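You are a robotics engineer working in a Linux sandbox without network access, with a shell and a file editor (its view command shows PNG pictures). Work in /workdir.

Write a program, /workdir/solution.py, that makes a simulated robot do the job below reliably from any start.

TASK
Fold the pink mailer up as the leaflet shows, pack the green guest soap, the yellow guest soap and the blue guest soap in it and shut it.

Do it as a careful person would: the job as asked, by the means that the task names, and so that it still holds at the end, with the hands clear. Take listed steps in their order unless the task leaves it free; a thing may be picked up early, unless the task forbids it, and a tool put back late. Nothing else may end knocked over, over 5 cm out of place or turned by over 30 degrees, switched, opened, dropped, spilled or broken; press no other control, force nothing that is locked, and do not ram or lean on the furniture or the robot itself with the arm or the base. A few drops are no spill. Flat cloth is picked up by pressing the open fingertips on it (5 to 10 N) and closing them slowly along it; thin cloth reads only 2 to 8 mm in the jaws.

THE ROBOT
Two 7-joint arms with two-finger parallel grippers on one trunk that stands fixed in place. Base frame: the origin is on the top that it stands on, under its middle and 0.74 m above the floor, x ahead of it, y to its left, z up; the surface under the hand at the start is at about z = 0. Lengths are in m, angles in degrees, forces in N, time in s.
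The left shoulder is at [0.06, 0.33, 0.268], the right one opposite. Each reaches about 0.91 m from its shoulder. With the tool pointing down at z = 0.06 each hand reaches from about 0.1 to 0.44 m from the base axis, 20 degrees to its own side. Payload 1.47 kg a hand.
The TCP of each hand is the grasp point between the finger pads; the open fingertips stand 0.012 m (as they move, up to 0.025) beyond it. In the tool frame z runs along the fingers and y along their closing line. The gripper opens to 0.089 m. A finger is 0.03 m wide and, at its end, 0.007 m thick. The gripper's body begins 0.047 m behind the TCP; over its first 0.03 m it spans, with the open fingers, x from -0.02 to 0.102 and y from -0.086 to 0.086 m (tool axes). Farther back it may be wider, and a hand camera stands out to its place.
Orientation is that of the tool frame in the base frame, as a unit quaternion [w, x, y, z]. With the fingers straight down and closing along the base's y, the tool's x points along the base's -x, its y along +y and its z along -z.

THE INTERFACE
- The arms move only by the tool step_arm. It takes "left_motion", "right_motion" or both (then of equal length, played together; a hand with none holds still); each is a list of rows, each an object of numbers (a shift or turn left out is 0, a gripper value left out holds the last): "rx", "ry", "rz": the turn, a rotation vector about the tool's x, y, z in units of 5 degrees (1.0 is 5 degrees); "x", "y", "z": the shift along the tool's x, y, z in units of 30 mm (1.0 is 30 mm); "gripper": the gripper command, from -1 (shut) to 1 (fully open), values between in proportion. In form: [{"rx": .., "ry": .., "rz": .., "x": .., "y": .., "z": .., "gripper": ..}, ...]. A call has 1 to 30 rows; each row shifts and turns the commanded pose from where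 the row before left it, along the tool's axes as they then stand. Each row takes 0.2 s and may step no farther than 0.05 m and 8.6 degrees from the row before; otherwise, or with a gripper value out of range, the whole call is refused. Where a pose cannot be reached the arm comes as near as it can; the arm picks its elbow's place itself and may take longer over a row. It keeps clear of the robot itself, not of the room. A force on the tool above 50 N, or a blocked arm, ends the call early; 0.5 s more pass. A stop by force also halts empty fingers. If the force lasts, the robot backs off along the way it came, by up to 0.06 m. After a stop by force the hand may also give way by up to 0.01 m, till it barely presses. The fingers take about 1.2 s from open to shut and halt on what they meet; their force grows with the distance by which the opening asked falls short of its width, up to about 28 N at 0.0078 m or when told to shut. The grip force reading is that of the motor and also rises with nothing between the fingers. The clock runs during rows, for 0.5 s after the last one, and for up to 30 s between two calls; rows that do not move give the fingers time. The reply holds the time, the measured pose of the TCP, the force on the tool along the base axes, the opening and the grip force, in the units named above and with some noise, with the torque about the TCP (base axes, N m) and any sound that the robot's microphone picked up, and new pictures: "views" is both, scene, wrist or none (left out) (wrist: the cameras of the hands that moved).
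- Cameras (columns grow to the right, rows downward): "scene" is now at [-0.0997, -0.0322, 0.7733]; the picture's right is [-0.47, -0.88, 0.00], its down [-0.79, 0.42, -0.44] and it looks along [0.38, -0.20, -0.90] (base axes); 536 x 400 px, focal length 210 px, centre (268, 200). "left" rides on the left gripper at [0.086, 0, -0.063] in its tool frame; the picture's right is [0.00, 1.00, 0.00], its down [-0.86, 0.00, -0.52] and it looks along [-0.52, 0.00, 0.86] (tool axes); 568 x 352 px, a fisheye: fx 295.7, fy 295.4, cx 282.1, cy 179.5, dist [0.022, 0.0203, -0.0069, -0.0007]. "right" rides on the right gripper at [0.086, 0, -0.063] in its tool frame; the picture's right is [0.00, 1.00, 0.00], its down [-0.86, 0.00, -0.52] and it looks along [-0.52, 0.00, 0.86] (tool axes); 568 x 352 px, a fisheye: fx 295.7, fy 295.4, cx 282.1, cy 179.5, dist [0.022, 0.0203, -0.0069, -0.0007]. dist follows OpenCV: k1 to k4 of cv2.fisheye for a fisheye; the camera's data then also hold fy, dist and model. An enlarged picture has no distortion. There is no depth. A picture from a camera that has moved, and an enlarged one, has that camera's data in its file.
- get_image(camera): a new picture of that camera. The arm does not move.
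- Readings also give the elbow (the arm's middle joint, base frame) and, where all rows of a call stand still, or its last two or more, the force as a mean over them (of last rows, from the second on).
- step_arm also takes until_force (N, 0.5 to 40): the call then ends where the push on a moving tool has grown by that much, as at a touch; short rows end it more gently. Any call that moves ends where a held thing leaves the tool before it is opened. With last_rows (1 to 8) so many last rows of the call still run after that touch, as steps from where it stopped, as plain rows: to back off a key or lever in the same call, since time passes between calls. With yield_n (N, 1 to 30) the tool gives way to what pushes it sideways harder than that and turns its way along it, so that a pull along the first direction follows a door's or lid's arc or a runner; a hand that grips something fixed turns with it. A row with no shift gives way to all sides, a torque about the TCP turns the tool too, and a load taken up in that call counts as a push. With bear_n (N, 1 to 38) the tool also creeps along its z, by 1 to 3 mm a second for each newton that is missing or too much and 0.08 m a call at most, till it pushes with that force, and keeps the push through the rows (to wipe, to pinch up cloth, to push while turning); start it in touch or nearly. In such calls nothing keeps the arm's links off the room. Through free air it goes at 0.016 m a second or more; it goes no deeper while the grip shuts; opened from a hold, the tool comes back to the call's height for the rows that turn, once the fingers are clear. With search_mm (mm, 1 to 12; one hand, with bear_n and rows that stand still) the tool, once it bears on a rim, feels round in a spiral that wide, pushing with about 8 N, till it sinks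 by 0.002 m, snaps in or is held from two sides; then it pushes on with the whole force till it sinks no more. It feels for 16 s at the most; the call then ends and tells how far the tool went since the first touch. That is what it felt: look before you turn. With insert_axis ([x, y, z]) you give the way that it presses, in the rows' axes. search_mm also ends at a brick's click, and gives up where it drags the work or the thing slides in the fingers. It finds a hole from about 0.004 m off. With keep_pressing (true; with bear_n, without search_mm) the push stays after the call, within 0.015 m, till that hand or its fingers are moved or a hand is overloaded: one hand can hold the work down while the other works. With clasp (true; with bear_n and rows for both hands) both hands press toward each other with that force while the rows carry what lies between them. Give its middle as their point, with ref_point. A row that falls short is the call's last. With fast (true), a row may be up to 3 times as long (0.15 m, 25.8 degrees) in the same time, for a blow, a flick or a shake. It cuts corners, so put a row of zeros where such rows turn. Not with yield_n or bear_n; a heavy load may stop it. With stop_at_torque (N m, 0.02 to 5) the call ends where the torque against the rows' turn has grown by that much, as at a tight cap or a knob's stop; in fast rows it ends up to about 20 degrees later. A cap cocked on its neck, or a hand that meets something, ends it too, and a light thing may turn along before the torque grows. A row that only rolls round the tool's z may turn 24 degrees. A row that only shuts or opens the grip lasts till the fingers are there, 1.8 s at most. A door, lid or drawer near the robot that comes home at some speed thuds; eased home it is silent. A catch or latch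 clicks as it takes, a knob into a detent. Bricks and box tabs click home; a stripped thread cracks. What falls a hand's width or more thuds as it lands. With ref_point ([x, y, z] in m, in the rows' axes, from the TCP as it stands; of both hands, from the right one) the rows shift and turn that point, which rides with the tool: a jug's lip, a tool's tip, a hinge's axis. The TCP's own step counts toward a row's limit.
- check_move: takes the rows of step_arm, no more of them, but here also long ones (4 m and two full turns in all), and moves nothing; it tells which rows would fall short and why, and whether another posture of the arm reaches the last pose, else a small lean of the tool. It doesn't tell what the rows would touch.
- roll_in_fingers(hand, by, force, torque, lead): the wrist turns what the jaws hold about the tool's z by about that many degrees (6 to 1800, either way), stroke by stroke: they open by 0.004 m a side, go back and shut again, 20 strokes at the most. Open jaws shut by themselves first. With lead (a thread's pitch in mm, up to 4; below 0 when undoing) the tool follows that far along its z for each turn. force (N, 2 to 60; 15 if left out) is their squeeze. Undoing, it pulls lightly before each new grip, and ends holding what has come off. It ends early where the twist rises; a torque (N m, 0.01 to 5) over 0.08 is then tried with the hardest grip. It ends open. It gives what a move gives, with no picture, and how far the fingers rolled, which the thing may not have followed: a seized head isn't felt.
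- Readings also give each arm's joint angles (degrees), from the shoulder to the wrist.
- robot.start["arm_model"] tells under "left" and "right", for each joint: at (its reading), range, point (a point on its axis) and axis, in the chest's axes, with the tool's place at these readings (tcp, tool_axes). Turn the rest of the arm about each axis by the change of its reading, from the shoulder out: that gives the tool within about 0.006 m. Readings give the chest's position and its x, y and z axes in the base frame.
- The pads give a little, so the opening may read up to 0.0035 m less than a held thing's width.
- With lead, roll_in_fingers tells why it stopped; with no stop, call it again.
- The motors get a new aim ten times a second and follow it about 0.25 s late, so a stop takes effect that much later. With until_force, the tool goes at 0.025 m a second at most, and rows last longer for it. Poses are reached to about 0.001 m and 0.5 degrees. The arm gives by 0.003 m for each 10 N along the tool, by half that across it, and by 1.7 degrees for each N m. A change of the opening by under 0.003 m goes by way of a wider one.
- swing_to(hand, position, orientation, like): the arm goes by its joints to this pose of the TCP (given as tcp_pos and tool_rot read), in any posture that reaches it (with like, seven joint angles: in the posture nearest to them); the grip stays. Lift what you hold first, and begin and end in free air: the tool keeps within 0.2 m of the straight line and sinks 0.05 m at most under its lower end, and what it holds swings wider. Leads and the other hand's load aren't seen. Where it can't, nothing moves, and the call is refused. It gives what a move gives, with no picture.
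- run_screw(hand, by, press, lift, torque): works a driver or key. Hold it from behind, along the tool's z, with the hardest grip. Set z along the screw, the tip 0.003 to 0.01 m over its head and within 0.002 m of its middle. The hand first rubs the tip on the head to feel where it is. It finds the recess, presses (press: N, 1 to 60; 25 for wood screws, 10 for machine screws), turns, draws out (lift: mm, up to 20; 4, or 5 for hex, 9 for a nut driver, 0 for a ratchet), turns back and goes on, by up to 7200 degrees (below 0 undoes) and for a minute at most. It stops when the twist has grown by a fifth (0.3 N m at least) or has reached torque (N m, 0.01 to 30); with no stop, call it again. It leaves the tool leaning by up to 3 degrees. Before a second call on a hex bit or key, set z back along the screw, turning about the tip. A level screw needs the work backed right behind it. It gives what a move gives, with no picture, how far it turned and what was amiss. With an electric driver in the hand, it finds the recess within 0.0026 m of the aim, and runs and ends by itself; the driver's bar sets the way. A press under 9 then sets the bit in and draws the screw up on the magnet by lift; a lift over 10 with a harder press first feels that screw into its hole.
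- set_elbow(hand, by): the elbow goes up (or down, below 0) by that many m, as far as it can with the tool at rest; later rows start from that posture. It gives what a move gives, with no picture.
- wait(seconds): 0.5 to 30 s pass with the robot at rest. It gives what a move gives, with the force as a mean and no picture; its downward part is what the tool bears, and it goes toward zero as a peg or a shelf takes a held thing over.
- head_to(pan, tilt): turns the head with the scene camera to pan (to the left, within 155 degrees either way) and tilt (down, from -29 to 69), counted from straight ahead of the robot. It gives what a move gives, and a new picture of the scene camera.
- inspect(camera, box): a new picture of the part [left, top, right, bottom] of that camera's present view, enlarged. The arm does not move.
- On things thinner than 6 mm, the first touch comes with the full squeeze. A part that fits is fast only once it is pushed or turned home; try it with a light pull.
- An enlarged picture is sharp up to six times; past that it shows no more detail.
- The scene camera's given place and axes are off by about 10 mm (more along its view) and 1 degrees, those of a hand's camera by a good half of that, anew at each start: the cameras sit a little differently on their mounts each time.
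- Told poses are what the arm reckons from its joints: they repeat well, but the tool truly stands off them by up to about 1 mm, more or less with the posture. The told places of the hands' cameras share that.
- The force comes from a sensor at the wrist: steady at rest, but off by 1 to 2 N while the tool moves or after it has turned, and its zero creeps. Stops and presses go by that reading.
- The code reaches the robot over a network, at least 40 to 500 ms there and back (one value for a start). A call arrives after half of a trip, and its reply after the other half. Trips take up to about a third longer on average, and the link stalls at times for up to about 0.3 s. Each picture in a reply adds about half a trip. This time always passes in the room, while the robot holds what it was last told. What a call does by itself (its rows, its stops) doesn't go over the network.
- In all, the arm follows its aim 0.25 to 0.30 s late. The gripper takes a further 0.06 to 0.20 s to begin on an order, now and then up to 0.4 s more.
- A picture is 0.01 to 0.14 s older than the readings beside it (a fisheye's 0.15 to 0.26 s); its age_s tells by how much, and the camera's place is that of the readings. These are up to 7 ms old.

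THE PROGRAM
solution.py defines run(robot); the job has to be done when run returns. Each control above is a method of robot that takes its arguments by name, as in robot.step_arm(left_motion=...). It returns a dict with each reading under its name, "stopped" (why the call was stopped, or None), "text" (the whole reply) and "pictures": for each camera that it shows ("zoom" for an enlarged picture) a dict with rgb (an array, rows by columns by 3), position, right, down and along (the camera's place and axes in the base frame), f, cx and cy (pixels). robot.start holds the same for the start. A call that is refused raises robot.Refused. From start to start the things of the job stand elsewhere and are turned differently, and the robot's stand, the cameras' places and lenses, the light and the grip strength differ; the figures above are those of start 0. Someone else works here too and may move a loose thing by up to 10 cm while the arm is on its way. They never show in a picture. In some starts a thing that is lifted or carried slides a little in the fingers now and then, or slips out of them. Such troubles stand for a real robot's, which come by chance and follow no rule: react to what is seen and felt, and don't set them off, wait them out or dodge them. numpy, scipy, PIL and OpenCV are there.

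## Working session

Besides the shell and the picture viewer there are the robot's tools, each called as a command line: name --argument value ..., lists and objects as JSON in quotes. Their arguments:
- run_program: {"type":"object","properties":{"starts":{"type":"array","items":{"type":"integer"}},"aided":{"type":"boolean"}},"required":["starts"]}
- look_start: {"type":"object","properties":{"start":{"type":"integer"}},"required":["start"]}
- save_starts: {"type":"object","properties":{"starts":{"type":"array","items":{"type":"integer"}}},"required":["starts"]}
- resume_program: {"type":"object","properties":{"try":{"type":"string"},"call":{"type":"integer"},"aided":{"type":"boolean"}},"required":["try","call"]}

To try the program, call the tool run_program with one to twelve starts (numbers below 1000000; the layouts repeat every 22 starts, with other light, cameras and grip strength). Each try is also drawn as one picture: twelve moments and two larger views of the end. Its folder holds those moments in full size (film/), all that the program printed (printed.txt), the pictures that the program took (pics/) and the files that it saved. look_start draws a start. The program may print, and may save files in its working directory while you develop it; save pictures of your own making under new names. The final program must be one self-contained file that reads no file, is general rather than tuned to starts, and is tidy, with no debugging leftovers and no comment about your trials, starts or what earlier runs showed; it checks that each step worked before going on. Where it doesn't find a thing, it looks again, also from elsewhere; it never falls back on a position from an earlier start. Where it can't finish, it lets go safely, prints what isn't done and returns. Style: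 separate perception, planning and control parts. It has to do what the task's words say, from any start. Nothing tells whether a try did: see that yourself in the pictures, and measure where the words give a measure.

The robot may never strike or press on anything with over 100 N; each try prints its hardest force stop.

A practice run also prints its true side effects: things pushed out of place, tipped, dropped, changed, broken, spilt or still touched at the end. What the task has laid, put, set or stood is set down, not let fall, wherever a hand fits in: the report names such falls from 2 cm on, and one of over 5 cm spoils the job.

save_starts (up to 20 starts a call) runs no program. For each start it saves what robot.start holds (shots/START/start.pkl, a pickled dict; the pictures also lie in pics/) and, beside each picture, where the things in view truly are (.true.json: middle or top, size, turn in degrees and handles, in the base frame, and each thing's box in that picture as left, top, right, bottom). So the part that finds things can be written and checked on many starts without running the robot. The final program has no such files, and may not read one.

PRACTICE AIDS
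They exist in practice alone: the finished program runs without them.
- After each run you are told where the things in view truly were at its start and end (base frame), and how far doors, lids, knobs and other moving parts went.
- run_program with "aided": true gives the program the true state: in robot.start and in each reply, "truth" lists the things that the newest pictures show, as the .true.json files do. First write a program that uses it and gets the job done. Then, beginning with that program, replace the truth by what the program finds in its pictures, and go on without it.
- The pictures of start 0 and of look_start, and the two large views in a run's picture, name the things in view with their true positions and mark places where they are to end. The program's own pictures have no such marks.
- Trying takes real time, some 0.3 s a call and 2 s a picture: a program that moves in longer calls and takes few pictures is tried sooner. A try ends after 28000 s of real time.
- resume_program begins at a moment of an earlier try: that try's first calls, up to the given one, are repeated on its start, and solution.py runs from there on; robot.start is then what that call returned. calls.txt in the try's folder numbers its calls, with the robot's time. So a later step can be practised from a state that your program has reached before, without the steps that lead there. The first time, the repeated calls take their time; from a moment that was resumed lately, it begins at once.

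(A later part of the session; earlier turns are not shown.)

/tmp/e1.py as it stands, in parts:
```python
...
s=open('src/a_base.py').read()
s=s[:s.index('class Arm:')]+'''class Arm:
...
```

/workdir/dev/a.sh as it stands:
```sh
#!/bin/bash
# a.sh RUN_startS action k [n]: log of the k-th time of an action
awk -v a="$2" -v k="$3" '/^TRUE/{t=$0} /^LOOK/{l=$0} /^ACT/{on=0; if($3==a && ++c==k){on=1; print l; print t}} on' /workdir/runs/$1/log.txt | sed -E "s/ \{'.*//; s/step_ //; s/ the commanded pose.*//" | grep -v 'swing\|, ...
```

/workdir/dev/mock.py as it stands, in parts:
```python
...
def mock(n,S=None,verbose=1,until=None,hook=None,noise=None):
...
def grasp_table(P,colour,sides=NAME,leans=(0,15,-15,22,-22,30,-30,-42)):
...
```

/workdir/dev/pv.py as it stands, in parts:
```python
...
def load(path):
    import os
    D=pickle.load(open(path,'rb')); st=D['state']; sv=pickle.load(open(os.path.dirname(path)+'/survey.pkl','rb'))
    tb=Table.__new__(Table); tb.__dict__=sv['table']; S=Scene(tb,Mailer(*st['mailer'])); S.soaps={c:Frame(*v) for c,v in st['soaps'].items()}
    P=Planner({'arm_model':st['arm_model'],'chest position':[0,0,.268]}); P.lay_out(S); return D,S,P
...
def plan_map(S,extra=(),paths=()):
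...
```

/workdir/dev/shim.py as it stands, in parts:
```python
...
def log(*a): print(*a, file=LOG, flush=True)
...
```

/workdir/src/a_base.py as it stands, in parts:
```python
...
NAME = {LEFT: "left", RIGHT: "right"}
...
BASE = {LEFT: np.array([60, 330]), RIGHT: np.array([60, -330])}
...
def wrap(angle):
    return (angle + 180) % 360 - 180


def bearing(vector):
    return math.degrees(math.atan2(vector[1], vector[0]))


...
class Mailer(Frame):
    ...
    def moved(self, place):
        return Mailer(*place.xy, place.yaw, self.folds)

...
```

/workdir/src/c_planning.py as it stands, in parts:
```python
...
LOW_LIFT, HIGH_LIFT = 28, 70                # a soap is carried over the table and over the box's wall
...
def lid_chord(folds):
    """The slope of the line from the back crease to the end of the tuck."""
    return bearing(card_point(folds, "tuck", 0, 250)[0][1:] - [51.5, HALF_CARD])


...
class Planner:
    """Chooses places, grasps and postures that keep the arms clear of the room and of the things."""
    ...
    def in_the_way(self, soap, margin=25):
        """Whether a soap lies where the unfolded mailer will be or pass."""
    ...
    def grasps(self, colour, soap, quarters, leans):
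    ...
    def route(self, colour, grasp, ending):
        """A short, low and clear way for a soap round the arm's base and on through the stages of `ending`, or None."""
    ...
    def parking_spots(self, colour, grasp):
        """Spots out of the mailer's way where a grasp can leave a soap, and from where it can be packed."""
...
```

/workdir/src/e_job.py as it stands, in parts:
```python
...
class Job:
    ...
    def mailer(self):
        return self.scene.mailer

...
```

```bash
cd /workdir && sed -n 250,440p src/b_perception.py
```

```text
               for camera in cameras]
    values = fit_contours(views, build, [*blank.xy, blank.yaw] + [0] * 7 * len(cameras),
                          np.concatenate([[50, 50, 20], *spreads]), (16, 12, 8, 5, 3, 3))
    return errors(values), build(values)


def find_soap(views, colour, spots):
    """The soap of that colour near one of the spots, by its two coloured ends and the paper band between them."""
    length, width, height = SOAP_SIZE
    top = np.array([[(x, y, height) for x in xs for y in np.linspace(-20, 20, 7)]
                    for xs in ((-32, -26, -20, -15), (15, 20, 26, 32), (-9, -3, 3, 9))])
    rim = outline_marks(np.array([(1, 1), (1, -1), (-1, -1), (-1, 1)]) * [length / 2 + 3, width / 2 + 3])[:, 0]
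    around = np.array([[(*mark, z) for mark in rim] for z in (0, height)])
    best = (0.45, None)
    for view in views:
        wrapper = view.wrapper[colour]
        either = np.minimum(wrapper + view.paper, 1)

        def score(values):
            on, off = (view.pixels(Frame(*values).placed(points)) for points in (top, around))
            parts = [*lookup(wrapper, on[:2]).mean(1), lookup(view.paper, on[2]).mean()]
            return (min(parts) + np.mean(parts) + lookup(either, on).mean()) / 3 - lookup(either, off).min(0).mean() / 2

        pixels = view.pixels(np.column_stack([spots, np.full(len(spots), height)]))
        blur = 12 * view.focal[0] / view.place[2]
        likely = lookup(cv2.GaussianBlur(wrapper, (0, 0), blur) * cv2.GaussianBlur(view.paper, (0, 0), blur), pixels)
        for _ in range(4):
            if likely.max() < 0.05:
                break
            spot = spots[likely.argmax()]
            likely[np.linalg.norm(spots - spot, axis=1) < 50] = 0
            for start in sorted(([*spot, yaw] for yaw in range(0, 180, 15)), key=score)[-4:]:
                value, found = climb(score, start, [4, 4, 8], 4)
                if value > best[0]:
                    best = value, Frame(*found)
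    return best[1]


class Table:
    """A map of the table from above: how far the mat reaches, and where other things stand on it."""

    CELL, CORNER, SHAPE = 4, np.array([-400, -1000]), (280, 500)
    CELLS = CORNER + CELL * np.moveaxis(np.indices(SHAPE), 0, -1)

    def __init__(self, views, blank):
        points = np.dstack([self.CELLS, np.zeros(self.SHAPE)])
        self.bare = np.any([ndimage.binary_opening(lookup(view.mat, view.pixels(points)) > 0.5) for view in views], 0)
        near = np.linalg.norm(self.CELLS - blank.xy, axis=2) < 300
        self.bare[near] |= blank.distance(points[near]) < 8
        patches = ndimage.label(ndimage.binary_opening(self.bare, iterations=2))[0]
        mat = patches == 1 + np.argmax(np.bincount(patches.ravel())[1:])
        outline = cv2.boxPoints(cv2.minAreaRect(np.float32(self.CELLS[mat])))
        self.low, self.high = np.sort(outline, 0)[1:3]
        self.inset = -outline_distance(self.CELLS.reshape(-1, 2), outline).reshape(self.SHAPE)
        self.mark_things([])

    def mark_things(self, soaps):
        """Whatever hides the mat and is not known is a thing; a deep one may rise like the leaning leaflet."""
        things = ~self.bare & (self.inset > 25)
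        for place, radius in [(post, 100) for post in POSTS] + [(soap.xy, 60) for soap in soaps]:
            things &= np.linalg.norm(self.CELLS - place, axis=2) > radius
        things = ndimage.binary_opening(things, np.ones((4, 4)))
        outside, nearest = ndimage.distance_transform_edt(~things, self.CELL, return_indices=True)
        self.to_thing = outside - ndimage.distance_transform_edt(things, self.CELL)
        depth = ndimage.distance_transform_edt(things, (self.CELL, 1000))
        self.height = np.clip(2 * ndimage.maximum_filter(depth, (1, 15)), 65, 280)[tuple(nearest)]

    def at(self, layer, points):
        cells = (np.asarray(points)[..., :2] - self.CORNER) / self.CELL
        return ndimage.map_coordinates(layer, cells.reshape(-1, 2).T, order=1, mode="nearest").reshape(cells.shape[:-1])

    def spares_edge(self, path):
        """Whether fingertips on that path never catch on the table's far edge; leaning outward, they ride up on it."""
        inset = self.at(self.inset, path)
        least, (outward, sideways) = np.minimum.accumulate(inset), np.array(path)[:, 4:6].T
        return ((least > 0) | (inset < np.maximum(least, -42) + 1) | (outward > 0.5 * abs(sideways) + 0.1)).all()

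    def free_spots(self, spacing):
        every = np.s_[::spacing // self.CELL, ::spacing // self.CELL]
        return self.CELLS[every][np.minimum(self.inset, self.to_thing)[every] > 20]

    def free_ahead(self, y, half_width):
        """The x at which the first thing stands in a lane straight ahead."""
        x = self.CELLS[..., 0]
        return x[(self.to_thing < 0) & (x > 250) & (abs(self.CELLS[..., 1] - y) <= half_width)].min(initial=1000) - 2


class Scene:
    """All that is known of the things: the table's map, the mailer and the soaps by colour."""

    def __init__(self, table, mailer):
        self.table, self.mailer, self.soaps = table, mailer, {}

    def room_around(self, points, berth=0):
        """How near each point comes to the mast, the arms' bases and the strange things on the table."""
        x, y, z = np.moveaxis(points, -1, 0)
        mast, base = np.hypot(x, y), np.hypot(x - POSTS[1, 0], abs(y) - POSTS[1, 1])
        table = self.table
        return np.min([mast - 18, np.maximum(mast - 51, z - 80),
                       np.max([abs(x - 30) - 55, abs(y) - 25, abs(z - 90) - 12], 0),
                       base - 66 - berth, np.maximum(base - 115, abs(z - 270) - 80),
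                       np.maximum(table.at(table.to_thing, points), (z - table.at(table.height, points)) / 2)], 0)

    def to_soaps(self, points, but=None):
        others = [soap_distance(soap, points) for colour, soap in self.soaps.items() if colour != but]
        return np.min(others + [np.full(points.shape[:-1], 1000)], 0)


class Eyes:
    """Takes the pictures and keeps the scene up to date."""

    def __init__(self, call):
        self.call, self.errors, self.scene = call, {}, None
        self.overview, self.backdrops = None, []

    def _view(self, camera, picture):
        view = View(camera, picture)
        view.correct(self.errors.get(camera, np.zeros(7)))
        for earlier, blank in self.backdrops:
            if np.linalg.norm(view.place - earlier.place) < 5:
                view.discount(earlier, blank)
        return view

    def picture(self, camera):
        return self._view(camera, self.call("get_image", camera=camera)["pictures"][camera])

    def turn_head(self):
        self.overview = self._view("scene", self.call("head_to", pan=0, tilt=69)["pictures"]["scene"])

    def close_up(self, *mailers):
        """The part of the scene camera's view where the mailer may be, enlarged."""
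        corners = self.overview.pixels(np.vstack([part for mailer in mailers for part in outlines(mailer.panel_frames())]))
        size = np.array(self.overview.pink.shape[::-1]) - 1
        half = size / 2 * min(1, ((np.ptp(corners, axis=0) + 0.22 * self.overview.focal) / size).max())
        middle = np.clip((corners.min(0) + corners.max(0)) / 2, half, size - half)
        box = np.int32([middle - half, middle + half]).ravel().tolist()
        return self._view("scene", self.call("inspect", camera="scene", box=box)["pictures"]["zoom"])

    def all_views(self):
        return [self.picture(camera) for camera in (*NAME.values(), "scene")]

    def survey(self, views):
        """From several rounds of views: the cameras' errors, the blank, the soaps and the table's map."""
        blank = find_flat_blank(views[-3:])
        sharp = [view for view in views if view.camera != "scene"] + [self.close_up(blank)]
        self.errors, blank = calibrate(sharp, blank)
        for view in views:
            view.correct(self.errors[view.camera])
        self.scene, self.backdrops = Scene(Table(views, blank), blank), [(view, blank) for view in views[-3:]]
        self.find_soaps(sharp)
        self.scene.table.mark_things(self.scene.soaps.values())

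    def find_soaps(self, views):
        """Looks for every soap all over the mat."""
        table = self.scene.table
        for colour in SOAPS:
            soap = find_soap(views, colour, table.CELLS[table.inset > 8])
            if soap and table.at(table.inset, soap.xy) > 8:
                self.scene.soaps[colour] = soap

    def look(self, expected):
        """Finds the mailer and the soaps anew; tells whether the mailer was recognised."""
        views, shapes = self.all_views(), (expected, self.scene.mailer)
        place = search_mailer(views, shapes, self.scene.table.free_spots(64))
        expected, before = (shape.moved(place) for shape in shapes)
        sharp = views[:2] + [self.close_up(before, expected)]
        found = read_folds(sharp, before, expected)
        self.find_soaps(sharp)
        if is_recognised(sharp, found):
            self.scene.mailer = found
        return self.scene.mailer is found

    def confirm(self, camera):
        """A last glance before a hand lands: the mailer must still be where it was."""
        views, mailer = [self.picture(camera)], self.scene.mailer
        score, found = place_mailer(views, mailer)
        if found.off(mailer) > 12 and overlap(views, mailer) < 0.9 * score:
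            raise Trouble("the mailer is no longer where it was")

    def confirm_soap(self, camera, colour):
        """The soap as seen from right above it."""
        soap = self.scene.soaps.pop(colour)
        found = find_soap([self.picture(camera)], colour, soap.xy + block_points((-11, 11), (-11, 11)))
        if found:
            found.yaw = soap.yaw + wrap(2 * (found.yaw - soap.yaw)) / 2
            self.scene.soaps[colour] = found
        if not found or found.off(soap, 35) > 16:
            raise Trouble(f"the {colour} soap is no longer where it was")
        return found
```

```bash
cd /workdir && head -30 runs/096_start7/log.txt | cut -c1-260; grep -n park_one runs/096_start7/joints.txt | head -12 | cut -c1-200; ls runs/096_start7/*.pkl | head -5
```

```text
ACT #0 survey []
  #2 step_ t4 l[455.8,-79.4,329.5] F[0,0,0] g88.7 r[68.2,-730.8,250.6] F[0,0,0] g88.7 
  #3 step_ t6 l[455.7,-79.3,330.0] F[0,0,0] g88.7 r[68.2,-729.8,330.1] F[0,0,0] g88.7 
  #4 step_ t8 l[456.0,-79.4,329.6] F[0,0,0] g5.1 r[68.3,-730.0,330.2] F[0,0,0] g88.7 
  #5 swing t11 l[299.3,329.8,329.3] F[1,0,0] g0.0 r[68.3,-730.0,330.3] F[0,0,0] g88.7 
  #6 step_ t12 l[299.5,329.6,329.5] F[1,0,0] g0.0 r[68.1,-730.5,329.6] F[0,0,0] g6.8 
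  #7 swing t15 l[299.5,329.6,329.5] F[1,0,-1] g0.0 r[299.2,-330.0,329.6] F[0,0,0] g0.0 
  #11 swing t19 l[260.1,130.2,290.0] F[1,0,0] g0.0 r[299.5,-330.5,329.8] F[0,0,0] g0.0 
  #12 swing t22 l[260.0,130.1,289.9] F[1,0,0] g0.0 r[259.6,-129.7,290.0] F[0,0,0] g0.0 
  #16 swing t28 l[309.9,200.0,249.7] F[0,0,0] g0.0 r[259.8,-130.0,289.9] F[0,0,0] g0.0 
  #17 swing t34 l[310.0,199.9,249.8] F[0,0,0] g0.0 r[309.7,-200.1,249.9] F[0,0,0] g0.0 
  #21 swing t39 l[305.0,240.0,330.0] F[1,0,0] g0.0 r[309.8,-200.1,250.1] F[0,0,0] g0.0 
  #22 swing t43 l[305.0,239.9,330.0] F[1,0,0] g0.0 r[305.4,-240.0,329.9] F[0,1,0] g0.0 
SURVEY (165,-118,110.0)  [-316. -808.] [332. 508.]
LOOK #30 (165,-118,110.0)  1.5s {'g': [59, -510, 122], 'y': [186, -508, 121], 'b': [4, 118, 96]}
TRUE      (164,-119,109.9)  {'g': [57, -512, 124], 'y': [176, -514, -63], 'b': [2, 120, -82]}
ACT #30 park_one [['blue']]
  #31 step_ t79 l[288.4,-254.1,330.0] F[0,-1,0] g0.0 r[-162.0,-90.0,326.9] F[1,-1,1] g81.5 
  #32 swing t82 l[288.4,-254.1,330.0] F[0,-1,0] g0.0 r[-212.2,-104.8,249.4] F[0,0,0] g88.3 
  #33 step_ t87 l[288.4,-254.1,330.0] F[0,-1,0] g0.0 r[241.8,15.0,249.6] F[0,0,0] g88.3 right hand out of reach, approached as far as the arm can: row 19 (row 19: the arm would meet the other arm; short by 0.028 m and 4.0 degrees)
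TROUBLE a pose is out of reach [('park_one', 1813), ('move_soap', 1835), ('grasp_soap', 1842), ('reach', 1628), ('hover', 1624), ('move', 1417)]
  #34 step_ t92 l[288.4,-254.1,329.9] F[0,-1,0] g0.0 r[-212.8,-104.1,248.4] F[1,0,0] g88.3 
  #35 swing t93 l[288.5,-254.0,329.8] F[0,-1,0] g0.0 r[-211.9,-104.7,248.7] F[0,0,1] g88.3 
  #36 step_ t94 l[288.4,-254.1,330.0] F[0,-1,0] g0.0 r[-211.7,-104.1,249.0] F[1,0,0] g2.9 
  #37 swing t97 l[288.4,-254.1,330.0] F[0,-1,0] g0.0 r[-162.6,-89.4,329.8] F[1,-1,0] g0.0 
LOOK #41 (165,-118,110.0)  2.3s {'g': [66, -505, 124], 'y': [188, -508, 122], 'b': [3, 118, 97]}
TRUE      (164,-119,109.9)  {'g': [57, -512, 124], 'y': [176, -514, -63], 'b': [2, 120, -82]}
ACT #41 park_one [['blue']]
  #42 step_ t124 l[288.5,-254.0,329.9] F[0,-1,0] g0.0 r[-162.4,-90.3,327.8] F[1,0,0] g84.0 
  #43 swing t126 l[288.5,-254.0,330.0] F[0,-1,0] g0.0 r[-211.7,-104.7,249.9] F[1,0,0] g88.7 
13:#31 park_one step_ r [-27.1, -55.2, 20.0, 138.3, 29.1, 93.1, -13.0] lee 56 err 0 
14:#32 park_one swing r [-3.4, -40.3, 10.5, 145.2, 7.0, 74.9, 83.1] lee 81 err 1 
15:#33 park_one step_ r [30.3, -2.0, 44.2, 114.7, 27.1, 78.8, 67.4] lee 53 err 0 
16:#34 park_one step_ r [-3.4, -40.4, 10.2, 145.5, 7.1, 74.7, 82.8] lee 80 err 0 
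17:#35 park_one swing l [-25.7, -54.1, 18.4, 136.3, 27.7, 94.0, -12.1] lee 56 err 0 
18:#36 park_one step_ r [-3.5, -40.5, 10.2, 143.4, 6.9, 76.9, 83.1] lee 80 err 0 
19:#37 park_one swing r [-27.4, -54.7, 19.1, 136.3, 28.5, 94.7, -13.0] lee 57 err 1 
20:#42 park_one step_ r [-27.0, -55.2, 19.9, 138.4, 29.1, 93.0, -12.9] lee 55 err 0 
21:#43 park_one swing r [-12.6, -41.7, 17.4, 144.9, 12.0, 75.9, -103.1] lee 80 err 3 
22:#44 park_one step_ r [20.7, 6.1, 52.0, 112.0, 30.5, 82.9, -115.9] lee 46 err 2 
23:#45 park_one step_ r [-13.1, -42.2, 17.7, 145.1, 12.4, 75.9, -103.6] lee 78 err 2 
24:#46 park_one swing l [-27.2, -54.5, 19.1, 136.1, 28.4, 94.6, -13.0] lee 58 err 1 
runs/096_start7/0030_look.pkl
runs/096_start7/0041_look.pkl
runs/096_start7/0052_look.pkl
runs/096_start7/0063_look.pkl
runs/096_start7/0074_look.pkl
```

```bash
cd /workdir && cat > /tmp/t.py <<'E'
exec(open('/workdir/dev/mock.py').read())
D,S,P=load('runs/096_start7/0030_look.pkl')
grasp_table(P,'blue')
t=time.time()
for g in P.grasps('blue',S.soaps['blue'],(0,2,1,3),(0,15,-15,22,-22,30,-30,-42)):
    sp=list(itertools.islice(P.parking_spots('blue',g),0,15,3))
    print(g.kind,g.open,[(s.xy.round().tolist(),round(s.yaw),bool(P.route('blue',g,[(s,LOW_LIFT),(s,0)]))) for s in sp],round(time.time()-t))
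a=plan_map(S,[S.mailer.moved(P.stations['flat'])])
import glob
f=sorted(glob.glob('runs/096_start3/*_look.pkl'))[-1]
D,S,P=load(f)
print({c:(s.xy.round(),round(s.yaw),P.in_the_way(s)) for c,s in S.soaps.items()})
grasp_table(P,'green')
b=plan_map(S,[S.mailer.moved(P.stations['flat'])])
cv2.imwrite('/tmp/m.png',np.hstack([a,b]))
E
python3 /tmp/t.py; grep '^ACT\|^TRUE\|^TROUBLE' runs/096_start3/log.txt | head -14 | cut -c1-200
```

```text
blue [  4. 118.] 96
  left 0 0:LEE-40 15:room-21 -15:room-23 22:room-48 -22:room-25 30:room-71 -30:room-24 -42:room-31
  left 1 0:(room-9)LEE-43 15:(room-10)LEE-38 -15:(room-6)LEE-43 22:room-17 -22:(room-2)LEE-35 30:room-20 -30:LEE-18 -42:LEE5
  left 2 0:room-18 15:room-23 -15:room-21 22:room-35 -22:room-48 30:room-44 -30:room-71 -42:room-70
  left 3 0:(room-9)LEE-43 15:(room-6)LEE-43 -15:(room-9)LEE-38 22:(room-2)LEE-35 -22:(room-11)LEE-36 30:LEE-18 -30:(room-11)LEE-40 -42:(room-10)LEE-41
  right 0 0:LEE-29 15:room-21 -15:room-23 22:room-48 -22:room-25 30:room-71 -30:room-24 -42:room-31
  right 1 0:(room-9)LEE-29 15:(room-10)LEE-41 -15:(room-6)LEE3 22:room-17 -22:(room-2)LEE24 30:room-20 -30:LEE30 -42:LEE30
  right 2 0:room-18 15:room-23 -15:room-21 22:room-35 -22:room-48 30:room-44 -30:room-71 -42:room-70
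  right 3 0:(room-9)LEE-29 15:(room-6)LEE3 -15:(room-9)LEE-42 22:(room-2)LEE24 -22:(room-11)LEE-42 30:LEE30 -30:(room-11)LEE-45 -42:(room-10)LEE-42
(1, 3, 30) 88.8 [([257.0, -402.0], -200, True), ([242.0, -435.0], -210, True), ([287.0, -436.0], -205, True), ([265.0, -473.0], -215, True), ([282.0, -516.0], -220, True)] 13
(1, 1, -30) 88.8 [([257.0, -402.0], -200, False), ([242.0, -435.0], -210, False), ([287.0, -436.0], -205, False), ([265.0, -473.0], -215, False), ([282.0, -516.0], -220, False)] 25
(1, 1, -42) 88.8 [([216.0, -420.0], -210, False), ([216.0, -420.0], -30, True), ([250.0, -419.0], -25, True), ([287.0, -436.0], -25, True), ([277.0, -455.0], -30, True)] 39
{'blue': (array([ 98., 500.]), 157, np.False_), 'green': (array([ 197., -216.]), 161, np.True_), 'yellow': (array([ 236., -358.]), 168, np.False_)}
green [ 197. -216.] 161
  left 0 0:LEE-50 15:(room-2)LEE-33 -15:LEE-40 22:(room-2)LEE-27 -22:LEE-46 30:(room-2)LEE-20 -30:LEE-53 -42:LEE-57
  left 1 0:LEE-50 15:room-50 -15:LEE-2 22:room-62 -22:LEE16 30:room-63 -30:LEE30 -42:LEE30
  left 2 0:LEE-51 15:LEE-40 -15:(room-2)LEE-33 22:LEE-46 -22:(room-2)LEE-27 30:LEE-53 -30:(room-2)LEE-20 -42:(room-1)LEE-10
  left 3 0:LEE-51 15:LEE-2 -15:room-50 22:LEE16 -22:room-62 30:LEE30 -30:room-63 -42:room-62
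  right 0 0:LEE-40 15:(room-2)LEE-42 -15:LEE10 22:(room-2)LEE-42 -22:LEE26 30:(room-2)LEE-45 -30:LEE30 -42:LEE30
  right 1 0:LEE-41 15:room-50 -15:LEE-0 22:room-62 -22:LEE21 30:room-63 -30:LEE30 -42:LEE30
  right 2 0:LEE-40 15:LEE10 -15:(room-2)LEE-42 22:LEE26 -22:(room-2)LEE-42 30:LEE30 -30:(room-2)LEE-45 -42:(room-1)LEE-54
  right 3 0:LEE-40 15:LEE4 -15:room-50 22:LEE25 -22:room-62 30:LEE30 -30:room-63 -42:room-62
ACT #0 survey []
TRUE      (146,171,92.4)  {'g': [164, -280, -13], 'y': [148, -144, 175], 'b': [97, 501, -23]}
ACT #30 park_one [['green', 'yellow']]
TROUBLE the green soap is no longer where it was [('park_one', 1813), ('move_soap', 1835), ('grasp_soap', 1843), ('f', 2013), ('confirm_soap', 756)]
TRUE      (146,171,92.4)  {'g': [198, -219, -18], 'y': [148, -144, 175], 'b': [97, 501, -23]}
ACT #44 park_one [['yellow', 'green']]
TRUE      (146,171,92.4)  {'g': [198, -219, -18], 'y': [237, -362, 170], 'b': [97, 501, -23]}
ACT #67 park_one [['green']]
TROUBLE no soap can be set aside [('park_one', 1814)]
TRUE      (146,171,92.4)  {'g': [198, -219, -18], 'y': [237, -362, 170], 'b': [97, 501, -23]}
ACT #71 park_one [['green']]
TROUBLE no soap can be set aside [('park_one', 1814)]
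TRUE      (146,171,92.4)  {'g': [198, -219, -18], 'y': [237, -362, 170], 'b': [97, 501, -23]}
ACT #75 park_one [['green']]
```

View /tmp/m.png

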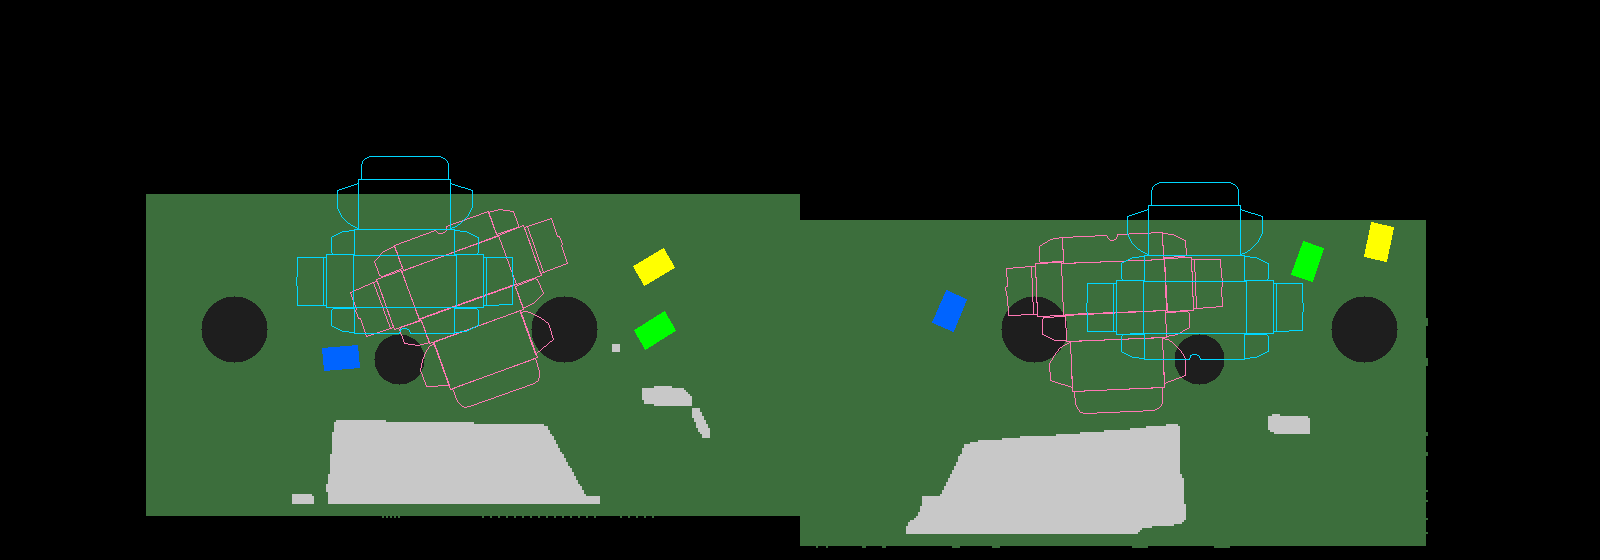

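```bash
cd /workdir && for s in 2 4 5 8 9 12 14 19; do echo == $s $(grep -c '^ACT.*clasp' runs/096_start$s/log.txt); dev/a.sh 096_start$s clasp 1 20 | grep -v '^LOOK\|^TRUE\|^ACT' | awk '{print}' | tail -n +3 | grep -v ',1[0-9][0-9]\.[0-9]\]\|,2[0-9][0-9]\.[0-9]\]' | tail -6 | cut -c1-120; done
```

```text
== 2 2
  #89 t149 l[-101.9,223.7,0.3] F[-2,0,5] g0.0 r[100.9,223.7,-0.1] F[1,-2,7] g0.0 
  #90 t150 l[-101.6,222.4,0.1] F[0,0,1] g0.0 r[101.0,223.6,-0.1] F[0,0,0] g0.0 
  #91 t153 l[-93.4,223.0,0.1] F[-4,-1,2] g0.0 r[92.6,223.0,0.0] F[5,0,1] g0.0 
  #92 t154 l[-93.6,223.1,2.3] F[-4,0,0] g0.0 r[92.6,222.9,2.4] F[4,0,0] g0.0 
  #93 t159 l[-234.0,173.3,2.5] F[-3,-1,0] g0.0 r[-48.8,192.9,2.2] F[3,0,0] g0.0 
  #94 t160 l[-241.5,172.8,3.3] F[0,0,0] g0.0 r[-40.8,194.7,3.0] F[0,0,0] g0.0 
== 4 2
  #60 t123 l[-102.0,223.0,-0.2] F[-1,-2,7] g0.0 r[102.0,222.8,-0.2] F[1,0,3] g0.0 
  #61 t124 l[-102.0,223.0,-0.2] F[0,0,1] g0.0 r[102.1,222.7,-0.2] F[1,0,0] g0.0 
  #62 t127 l[-92.9,222.5,0.0] F[-4,0,0] g0.0 r[94.0,222.8,-0.1] F[3,0,1] g0.0 
  #63 t128 l[-92.5,222.5,2.4] F[-3,0,0] g0.0 r[94.3,223.0,2.0] F[4,0,0] g0.0 
  #64 t133 l[54.3,211.3,2.8] F[-4,0,0] g0.0 r[241.1,201.6,2.6] F[3,0,0] g0.0 
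  #65 t135 l[46.2,212.7,3.1] F[0,0,0] g0.0 r[249.2,201.0,2.6] F[0,0,0] g0.0 
== 5 5
  #61 t118 l[161.4,-77.2,-0.1] F[2,2,7] g0.0 r[-161.2,-64.9,7.6] F[0,0,4] g0.0 
  #62 t120 l[161.4,-77.2,0.0] F[0,0,0] g0.0 r[-161.1,-64.8,8.8] F[0,0,0] g0.0 
  #63 t122 l[153.6,-76.8,0.1] F[4,0,1] g0.0 r[-152.7,-65.0,8.7] F[-3,1,1] g0.0 
  #64 t124 l[153.5,-77.5,2.4] F[4,0,0] g0.0 r[-152.4,-64.4,10.8] F[-4,-1,0] g0.0 
  #65 t130 l[308.5,-172.4,4.1] F[4,-2,0] g0.0 r[28.4,-48.5,10.9] F[-4,1,0] g0.0 
  #66 t132 l[315.4,-174.5,3.3] F[0,0,0] g0.0 r[20.3,-45.7,11.0] F[1,0,0] g0.0 
== 8 6
  #132 t214 l[-101.8,223.3,0.6] F[-1,-3,6] g0.0 r[101.7,223.6,-0.3] F[0,1,6] g0.0 
  #133 t216 l[-101.9,223.3,1.3] F[1,0,0] g0.0 r[102.0,222.7,-0.2] F[-1,0,1] g0.0 
  #134 t218 l[-92.4,223.6,2.3] F[-1,-1,3] g0.0 r[93.4,223.1,-0.2] F[3,1,1] g0.0 
  #135 t219 l[-92.2,222.7,4.3] F[1,0,0] g0.0 r[91.8,223.1,2.4] F[-1,0,0] g0.0 
  #136 t222 l[-62.1,191.3,3.9] F[0,0,0] g0.0 r[120.9,211.7,2.9] F[0,0,0] g0.0 
  #137 t223 l[-71.7,190.6,4.1] F[0,0,0] g0.0 r[130.0,212.4,2.4] F[-1,0,0] g0.0 
== 9 19
  #63 t108 l[-102.3,222.8,-0.1] F[0,-2,6] g0.0 r[102.0,222.8,-0.1] F[2,-1,6] g0.0 
  #64 t109 l[-102.3,222.7,-0.1] F[0,0,0] g0.0 r[102.0,222.8,0.0] F[0,0,0] g0.0 
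  #65 t112 l[-92.3,223.3,1.6] F[-2,-1,4] g0.0 r[93.5,222.7,0.0] F[3,0,1] g0.0 
  #66 t113 l[-92.1,223.3,3.2] F[0,0,0] g0.0 r[91.4,222.3,3.0] F[0,0,0] g0.0 
  #67 t118 l[34.2,165.9,3.1] F[0,0,0] g0.0 r[217.0,182.4,2.7] F[1,0,0] g0.0 
  #68 t119 l[24.0,165.7,3.1] F[0,0,0] g0.0 r[226.5,183.0,2.7] F[0,0,0] g0.0 
== 12 3
  #61 t117 l[-149.9,153.0,5.6] F[2,-1,5] g0.0 r[149.9,177.1,2.9] F[1,-2,6] g0.0 
  #62 t118 l[-150.6,152.3,5.7] F[1,0,-1] g0.0 r[149.9,177.1,2.9] F[0,0,2] g0.0 
  #63 t121 l[-141.3,152.6,5.6] F[-3,0,-1] g0.0 r[142.5,177.4,2.9] F[4,1,2] g0.0 
  #64 t122 l[-141.3,152.1,8.1] F[-3,0,-2] g0.0 r[142.6,177.2,4.3] F[4,0,1] g0.0 
  #65 t128 l[-19.6,113.6,7.9] F[-3,2,-2] g0.0 r[253.8,34.0,5.3] F[3,-1,0] g0.0 
  #66 t130 l[-27.1,117.9,8.2] F[1,0,-2] g0.0 r[260.3,31.3,5.2] F[0,0,1] g0.0 
== 14 23
  #63 t118 l[161.5,-77.3,0.0] F[1,0,0] g0.0 r[-161.5,-78.0,-0.2] F[0,1,0] g0.0 
  #64 t121 l[152.2,-77.0,2.3] F[4,0,6] g0.0 r[-152.8,-77.4,0.0] F[-4,1,0] g0.0 
  #65 t122 l[151.5,-76.8,3.0] F[1,0,0] g0.0 r[-151.4,-77.9,2.8] F[0,0,-1] g0.0 
  #66 t128 l[218.1,-28.1,3.0] F[1,0,0] g0.0 r[-6.4,-234.1,3.7] F[1,1,-2] g0.0 
  #67 t132 l[218.1,-9.8,3.0] F[1,0,0] g0.0 r[72.5,-277.6,4.7] F[1,1,-2] g0.0 
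  #68 t133 l[222.5,-0.6,3.2] F[1,1,0] g0.0 r[68.3,-286.8,4.5] F[1,1,-2] g0.0 
== 19 6
  #38 t62 l[161.5,-89.3,3.0] F[-3,-4,2] g0.0 r[-161.3,-77.1,0.5] F[3,-1,-1] g0.0 
  #39 t64 l[153.2,-88.7,2.9] F[2,-4,5] g0.0 r[-152.2,-77.5,1.7] F[0,1,5] g0.0 
  #40 t66 l[151.7,-89.2,5.2] F[-3,-4,2] g0.0 r[-151.5,-77.2,2.8] F[3,-1,-1] g0.0 
  #41 t72 l[201.5,1.2,6.1] F[-3,-3,2] g0.0 r[-26.1,-198.7,2.7] F[3,-1,-1] g0.0 
  #42 t76 l[187.1,46.2,5.9] F[-1,-3,4] g0.0 r[61.0,-230.0,3.0] F[3,-1,0] g0.0 
  #43 t78 l[191.2,54.7,6.1] F[-2,-3,2] g0.0 r[56.7,-238.4,3.0] F[3,-1,0] g0.0 
```

```bash
cd /workdir && cat > dev/cl.py <<'E'
import re,glob,sys,numpy as np
for d in sorted(glob.glob('/workdir/runs/'+sys.argv[1]+'*')):
    for k,a in enumerate(x for x in open(d+'/log.txt').read().split('ACT ') if ' clasp ' in x.split('\n')[0]):
        R=[np.array([float(v) for g in re.findall(r'\[([-0-9.,]+)\]',l)[:4] for v in g.split(',')]).reshape(4,3) for l in a.split('\n') if 'step_' in l]
        low=[r for r in R if max(r[0,2],r[2,2])<22]
        if len(low)<6: print(d[-7:],k,'short'); continue
        while len(low)>6 and min(low[0][0,2],low[0][2,2])>min(low[1][0,2],low[1][2,2])-1 and min(low[1][0,2],low[1][2,2])>8: low=low[1:]
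        z=low[0]
        def f(r):
            u=r[2,:2]-r[0,:2]; n=np.linalg.norm(u); return '%.1f/%.0f(%.1f,%.1f)'%(n-np.linalg.norm(z[2,:2]-z[0,:2]),((r[3]-z[3])[:2]-(r[1]-z[1])[:2])@u/n/2,r[0,2]-z[0,2]+10,r[2,2]-z[2,2]+10)
        print(d[-7:],k,' '.join(f(r) for r in low[3:-1]))
E
python3 dev/cl.py 096 | awk '{print}' | cut -c1-150 | head -75
```

```text
start12 0 -15.5/4(-0.4,-0.5) -15.4/4(2.1,0.9) -15.6/4(1.9,1.9)
start12 1 -17.6/2(0.7,-0.1) -17.4/3(3.7,2.2) -17.2/3(3.6,3.0)
start12 2 short
start14 0 -17.6/3(1.6,-0.1) -19.7/-0(2.3,2.7) -17.9/-1(2.3,3.6) -17.8/-1(2.3,4.6)
start14 1 -18.6/3(2.0,-0.1) -20.3/0(3.0,2.3) -19.6/0(2.8,2.9) -19.1/-1(2.7,2.4)
start14 2 -17.1/2(-0.5,1.6) -19.7/1(2.7,2.3) -18.6/0(2.5,3.4) -19.4/0(2.6,2.7)
start14 3 -17.2/2(0.0,2.3) -19.9/-0(2.7,3.7) -20.0/-0(3.1,2.8) -18.6/-0(2.9,3.6)
start14 4 -16.5/2(2.1,-0.3) -18.3/-0(3.2,2.9) -18.9/-1(2.9,2.5) -19.6/-0(2.9,2.1)
start14 5 -18.5/4(1.6,0.0) -20.3/1(3.2,2.9) -21.3/0(3.2,1.8) -21.1/0(2.9,1.2)
start14 6 -18.3/4(1.9,0.3) -19.7/-0(2.8,2.3) -18.9/-0(3.0,3.1) -18.3/-1(2.8,3.7)
start14 7 -18.7/2(0.0,1.0) -20.5/1(3.1,3.5) -21.3/0(2.8,2.8) -20.2/0(2.7,3.1)
start14 8 -19.0/1(0.1,0.5) -19.9/0(3.2,2.5) -19.1/-0(2.9,2.9) -19.2/-0(2.8,2.8)
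start14 9 -16.6/4(0.3,-0.2) -17.1/4(2.8,2.5) -19.5/0(3.3,2.3) -20.7/-0(3.7,1.9)
start14 10 -20.1/0(0.7,0.2) -20.1/-0(3.8,2.5) -19.7/-0(3.2,2.6)
start14 11 -20.4/0(0.9,0.0) -19.9/0(3.3,2.7) -20.3/-0(2.7,2.4)
start14 12 -19.9/1(1.3,0.4) -19.4/0(2.9,3.7) -19.5/0(2.5,3.9)
start14 13 -19.6/0(0.7,-0.4) -19.8/0(2.7,2.0) -21.0/0(3.2,2.0)
start14 14 -20.0/0(-0.6,0.1) -20.0/0(2.1,2.4) -19.2/-0(1.9,2.3)
start14 15 -19.7/1(-0.2,0.0) -19.9/0(2.3,2.7) -20.1/0(2.5,2.7)
start14 16 -19.3/0(1.2,0.0) -19.8/0(3.1,2.6) -20.2/0(3.2,2.5)
start14 17 -20.8/1(1.4,0.3) -20.6/0(3.0,2.3) -21.0/0(3.0,2.2)
start14 18 -19.0/0(0.6,0.0) -18.9/0(2.4,2.1) -18.3/0(2.8,2.2)
start14 19 -19.5/0(1.7,-0.4) -19.7/0(3.6,1.9) -19.4/-1(3.7,2.5)
start14 20 -19.6/1(1.2,-0.1) -19.8/0(2.2,3.0) -20.1/0(2.3,3.0)
start14 21 0.2/0(0.0,0.9) -19.6/1(1.4,1.5) -20.0/0(2.8,3.5) -20.2/0(3.0,4.5)
start14 22 -0.2/1(-0.5,0.1) -0.3/0(0.6,1.2) -20.2/1(1.4,1.6) -20.8/0(2.8,4.0) -19.4/-0(2.8,3.6)
start19 0 -17.6/4(-0.2,2.0) -19.8/0(2.1,3.1) -20.3/0(3.0,3.0) -19.6/1(2.8,3.3)
start19 1 -18.0/4(-0.2,1.6) -21.0/1(2.3,2.5) -20.6/0(3.0,2.6) -21.8/0(2.8,2.5)
start19 2 -16.4/4(0.5,-0.3) -16.4/3(2.3,2.1) -17.1/4(3.1,2.6) -16.9/4(3.6,3.0)
start19 3 -15.5/4(0.1,-0.6) -15.9/4(2.7,1.9) -15.9/2(2.2,2.3) -16.3/3(2.3,1.8)
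start19 4 -15.7/5(-1.3,-0.6) -15.7/4(0.8,1.2) -15.9/4(0.3,1.9)
start19 5 short
_start2 0 -17.1/4(0.2,0.0) -16.9/4(2.4,2.4) -16.9/3(2.6,2.2)
_start2 1 short
_start4 0 -16.9/3(-0.4,0.5) -17.0/3(2.0,2.6) -16.7/3(2.4,3.2)
_start4 1 short
_start5 0 -16.7/4(-0.1,0.6) -17.1/4(2.2,2.7) -17.0/4(3.9,2.8)
_start5 1 -16.9/2(-0.1,-0.3) -17.5/4(2.7,1.1) -17.7/3(3.7,2.5)
_start5 2 -16.4/5(0.2,-0.2) -16.5/5(2.9,1.7) -16.5/4(3.1,1.9) -16.7/3(4.0,1.8)
_start5 3 -17.1/3(-0.1,-1.1) -17.1/3(1.8,1.4) -17.8/4(2.4,1.3) -17.8/4(2.1,1.1)
_start5 4 short
_start8 0 -18.4/2(2.2,0.4) -20.2/-1(4.2,3.0) -20.1/0(3.8,3.5)
_start8 1 -17.2/2(1.7,-0.7) -19.0/0(3.8,2.4) -18.7/-0(3.7,2.4)
_start8 2 -18.0/3(2.7,-0.6) -20.1/1(4.4,2.4) -18.8/1(4.6,2.3)
_start8 3 -17.4/4(0.2,-0.1) -17.5/2(2.5,2.0) -19.4/0(3.3,2.9)
_start8 4 -16.9/4(0.7,-0.4) -17.0/3(3.3,2.3) -17.3/4(3.5,2.0)
_start8 5 short
_start9 0 -18.6/2(1.9,0.1) -20.9/0(3.5,3.1) -20.9/0(3.4,2.8)
_start9 1 -18.6/3(1.9,0.1) -20.5/0(2.6,3.5) -20.4/0(2.8,3.4)
_start9 2 -17.0/3(-0.1,0.4) -16.8/3(2.6,1.9) -20.4/0(3.0,2.5)
_start9 3 -18.4/3(0.7,0.3) -19.3/0(2.3,3.0) -20.2/0(2.3,2.9)
_start9 4 -17.7/2(1.6,1.0) -19.9/0(2.6,3.5) -20.2/-0(2.8,3.5)
_start9 5 -18.0/3(1.1,1.0) -20.0/0(2.9,3.3) -19.7/0(3.0,3.5)
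_start9 6 -18.6/2(2.1,1.0) -20.4/0(3.3,4.2) -20.3/0(3.4,3.1)
_start9 7 -18.0/2(1.5,0.8) -19.9/0(2.9,3.4) -19.6/0(2.8,3.6)
_start9 8 -18.8/2(2.3,0.1) -21.1/0(2.9,3.1) -20.4/0(3.1,3.0)
_start9 9 -18.9/3(1.6,0.1) -20.3/1(2.7,3.3) -19.7/1(2.7,3.1)
_start9 10 1.1/0(0.8,0.2) -17.3/2(2.1,0.2) -19.4/0(4.2,3.8) -18.5/0(3.8,3.0)
_start9 11 -18.3/4(1.8,0.4) -20.1/0(2.8,3.0) -20.0/0(2.7,2.6)
_start9 12 -18.3/1(1.4,-0.3) -20.0/0(2.9,3.4) -19.8/0(3.3,3.0)
_start9 13 -18.3/3(2.0,0.5) -19.8/0(2.7,3.7) -20.4/0(2.9,3.3)
_start9 14 -17.6/3(0.3,0.6) -17.6/3(2.7,2.3) -20.0/0(3.2,2.6)
_start9 15 -18.0/2(1.4,0.2) -20.2/-0(3.5,4.0) -19.6/-0(2.7,2.8)
_start9 16 -18.6/2(1.7,0.0) -19.9/0(3.0,3.1) -20.0/-0(3.1,2.7)
_start9 17 -17.3/3(-0.2,0.4) -17.0/2(2.5,2.6) -17.0/3(2.5,3.0)
_start9 18 short
```

```bash
cd /workdir && ls -t dev | head -20 | tr '\n' ' '; cat > dev/t30.py <<'E'
exec(open('/workdir/dev/mock.py').read())
def ang(side,p,v):
    a=p[:2]-BASE[side]; return abs(wrap(bearing(a)-bearing(v))),np.linalg.norm(a)
real=Planner.next_slide
def ns(self,st):
    t=time.process_time(); stages,F=real(self,st); o=[]
    for q,f in F.items():
        p=[f(s,0) for s in stages]; a=ang(q,p[0],p[0]-f(stages[0],8))
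        s=[(*ang(q,(x+y)/2,y-x),np.linalg.norm((y-x)[:2])) for x,y in zip(p,p[1:])]
        bad=[x for x in s if x[0]<48 and x[1]<380]
        o.append('%s ap%.0f/%.0f%s z%.0f %s'%(NAME[q][0],*a,'!'*int(a[0]<48 and a[1]<380),p[0][2],'OUT %.0fmm min%.0f/%.0f'%(sum(x[2] for x in bad),*min(bad)[:2]) if bad else ''))
    if lid_chord(stages[0].folds)<8: print(N,'%4.0f'%wrap(stages[-1].yaw-stages[0].yaw),' | '.join(o),'%.0fs'%(time.process_time()-t),flush=True)
    return stages,F
Planner.next_slide=ns
for N in map(int,sys.argv[1:]):
    J=mock(N,verbose=0,until='raise_lid')
    if J.end!='until': print(N,J.end)
E
(python3 dev/t30.py 0 1 2 3 4 5 6 8 9 10 11 > /tmp/a1 &) ; python3 dev/t30.py 7 12 13 14 15 16 17 18 19 20 21 > /tmp/a2; sleep 5; cat /tmp/a1 /tmp/a2
```

```text
cl.py tr.py a.sh m.sh t7.py mock.py pv.py shim.py j.sh s.sh lk.py l.sh ed.py b.sh show.py plan0.py p4.py p3.py ctl.py off.py 0  -13 l ap22/426 z0  | r ap79/313 z0  0s
1   -6 l ap35/456 z0  | r ap74/339 z0  0s
2    6 l ap43/491 z0  | r ap68/290 z0  0s
7   60 l ap6/305! z3  | r ap88/248 z0 OUT 156mm min24/259 1s
7   70 l ap54/339 z3  | r ap42/113! z8 OUT 233mm min3/223 0s
7   30 l ap74/558 z0  | r ap42/306! z0 OUT 14mm min47/310 0s
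12  -21 l ap67/155 z6  | r ap67/554 z3  2s
12  -10 l ap52/296 z0  | r ap51/448 z0  0s
13  -22 l ap21/380! z0  | r ap80/400 z3  0s
14   61 l ap8/320! z0  | r ap90/254 z0 OUT 157mm min30/263 0s
14   70 l ap54/335 z3  | r ap40/109! z8 OUT 233mm min3/236 0s
14   30 l ap73/555 z0  | r ap42/301! z0  0s
15  -21 l ap18/296! z0  | r ap82/346 z3  2s
15    0 l ap50/367 z0  | r ap50/367 z0  0s
16   -3 l ap45/407 z0  | r ap60/370 z0  0s
17    6 l ap57/342 z0  | r ap49/286 z0  0s
18   -7 l ap56/228 z3  | r ap49/367 z0  0s
19   68 l ap28/315! z3  | r ap78/285 z0 OUT 111mm min19/294 0s
19   80 l ap60/401 z6  | r ap65/203 z3 OUT 194mm min0/231 0s
19   20 l ap71/475 z3  | r ap40/368! z0  0s
20    8 l ap74/336 z0  | r ap32/442 z0  0s
21   -6 l ap69/219 z3  | r ap44/406 z0  0s
```

```bash
cd /workdir && sleep 20; cat /tmp/a1; grep -l "force" runs/0[89]*/log.txt | head -30; for f in runs/0[89]*/log.txt; do awk -v f=$f '/^ACT/{a=$3} /stopped/&&/ N/&&a=="clasp"{print f, substr($0,1,200)}' $f; done
```

```text
0  -13 l ap22/426 z0  | r ap79/313 z0  0s
1   -6 l ap35/456 z0  | r ap74/339 z0  0s
2    6 l ap43/491 z0  | r ap68/290 z0  0s
3   38 l ap87/144 z6 OUT 69mm min36/238 | r ap28/390 z0  13s
3   30 l ap1/246! z3  | r ap97/410 z0  0s
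3   60 l ap64/378 z8  | r ap45/127! z8 OUT 224mm min1/208 0s
3   50 l ap85/573 z0  | r ap16/192! z6 OUT 192mm min15/198 0s
4   -3 l ap71/277 z0  | r ap38/482 z0  0s
runs/084_start16/log.txt
runs/088_start19/log.txt
runs/088_start5/log.txt
runs/093_start12/log.txt
runs/093_start9/log.txt
runs/094_start19/log.txt
runs/096_start4/log.txt
runs/096_start5/log.txt
runs/096_start9/log.txt
runs/088_start19/log.txt   #43 step_ t68 l[159.4,-84.1,3.1] F[0,-3,4] g0.0 r[-148.6,-85.3,-0.5] F[3,-1,-1] g0.0 stopped in row 5 (right hand): the force on the tool passed its limit at 50 N (the readings are from after the st
runs/088_start19/log.txt TROUBLE stopped in row 5 (right hand): the force on the tool passed its limit at 50 N (the readings are from after the stop); the commanded pose is now the measured one [('clasp', 1652), ('move', 1394
runs/088_start19/log.txt   #64 step_ t106 l[166.8,-77.7,3.0] F[1,-2,6] g0.0 r[-139.9,-98.5,-0.3] F[3,-1,-1] g0.0 stopped in row 7 (right hand): the force on the tool passed its limit at 50 N (the readings are from after the s
runs/088_start19/log.txt TROUBLE stopped in row 7 (right hand): the force on the tool passed its limit at 50 N (the readings are from after the stop); the commanded pose is now the measured one [('clasp', 1652), ('move', 1394
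runs/088_start19/log.txt   #85 step_ t143 l[164.2,-80.1,3.1] F[-2,-3,2] g0.0 r[-143.2,-95.6,-0.2] F[2,-1,-1] g0.0 stopped in row 7 (right hand): the force on the tool passed its limit at 50 N (the readings are from after the 
runs/088_start19/log.txt TROUBLE stopped in row 7 (right hand): the force on the tool passed its limit at 50 N (the readings are from after the stop); the commanded pose is now the measured one [('clasp', 1652), ('move', 1394
runs/088_start19/log.txt   #106 step_ t181 l[156.6,-88.0,3.1] F[-3,-3,3] g0.0 r[-157.6,-77.8,-0.4] F[4,-2,0] g0.0 stopped in row 4 (left hand): the force on the tool passed its limit at 50 N (the readings are from after the s
runs/088_start19/log.txt TROUBLE stopped in row 4 (left hand): the force on the tool passed its limit at 50 N (the readings are from after the stop); the commanded pose is now the measured one [('clasp', 1652), ('move', 1394)
runs/088_start19/log.txt   #127 step_ t218 l[158.4,-88.5,3.1] F[-4,-3,2] g0.0 r[-159.1,-77.4,-0.3] F[3,-2,-1] g0.0 stopped in row 3 (left hand): the force on the tool passed its limit at 50 N (the readings are from after the 
runs/088_start19/log.txt TROUBLE stopped in row 3 (left hand): the force on the tool passed its limit at 50 N (the readings are from after the stop); the commanded pose is now the measured one [('clasp', 1652), ('move', 1394)
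runs/088_start19/log.txt   #172 step_ t305 l[-71.1,-115.0,-0.1] F[-5,-1,3] g0.0 r[-53.3,254.8,2.8] F[1,-2,0] g0.0 stopped in row 5 (right hand): the force on the tool passed its limit at 50 N (the readings are from after the 
runs/088_start19/log.txt TROUBLE stopped in row 5 (right hand): the force on the tool passed its limit at 50 N (the readings are from after the stop); the commanded pose is now the measured one [('clasp', 1652), ('move', 1394
runs/088_start19/log.txt   #194 step_ t339 l[-73.2,-113.9,-0.1] F[-5,1,2] g0.0 r[-50.0,255.6,2.8] F[0,-2,0] g0.0 stopped in row 4 (right hand): the force on the tool passed its limit at 50 N (the readings are from after the s
runs/088_start19/log.txt TROUBLE stopped in row 4 (right hand): the force on the tool passed its limit at 50 N (the readings are from after the stop); the commanded pose is now the measured one [('clasp', 1652), ('move', 1394
runs/088_start19/log.txt   #240 step_ t425 l[-94.1,211.7,2.0] F[0,-1,1] g0.0 r[93.5,222.4,-0.3] F[0,-1,0] g0.0 stopped in row 4 (right hand): the force on the tool passed its limit at 50 N (the readings are from after the sto
runs/088_start19/log.txt TROUBLE stopped in row 4 (right hand): the force on the tool passed its limit at 50 N (the readings are from after the stop); the commanded pose is now the measured one [('clasp', 1652), ('move', 1394
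runs/088_start5/log.txt   #90 step_ t162 l[156.9,-78.0,-1.4] F[0,0,0] g0.0 r[-156.3,-88.5,2.9] F[0,-1,1] g0.0 stopped in row 4 (right hand): the force on the tool passed its limit at 50 N (the readings are from after the sto
runs/088_start5/log.txt TROUBLE stopped in row 4 (right hand): the force on the tool passed its limit at 50 N (the readings are from after the stop); the commanded pose is now the measured one [('clasp', 1652), ('move', 1394
```

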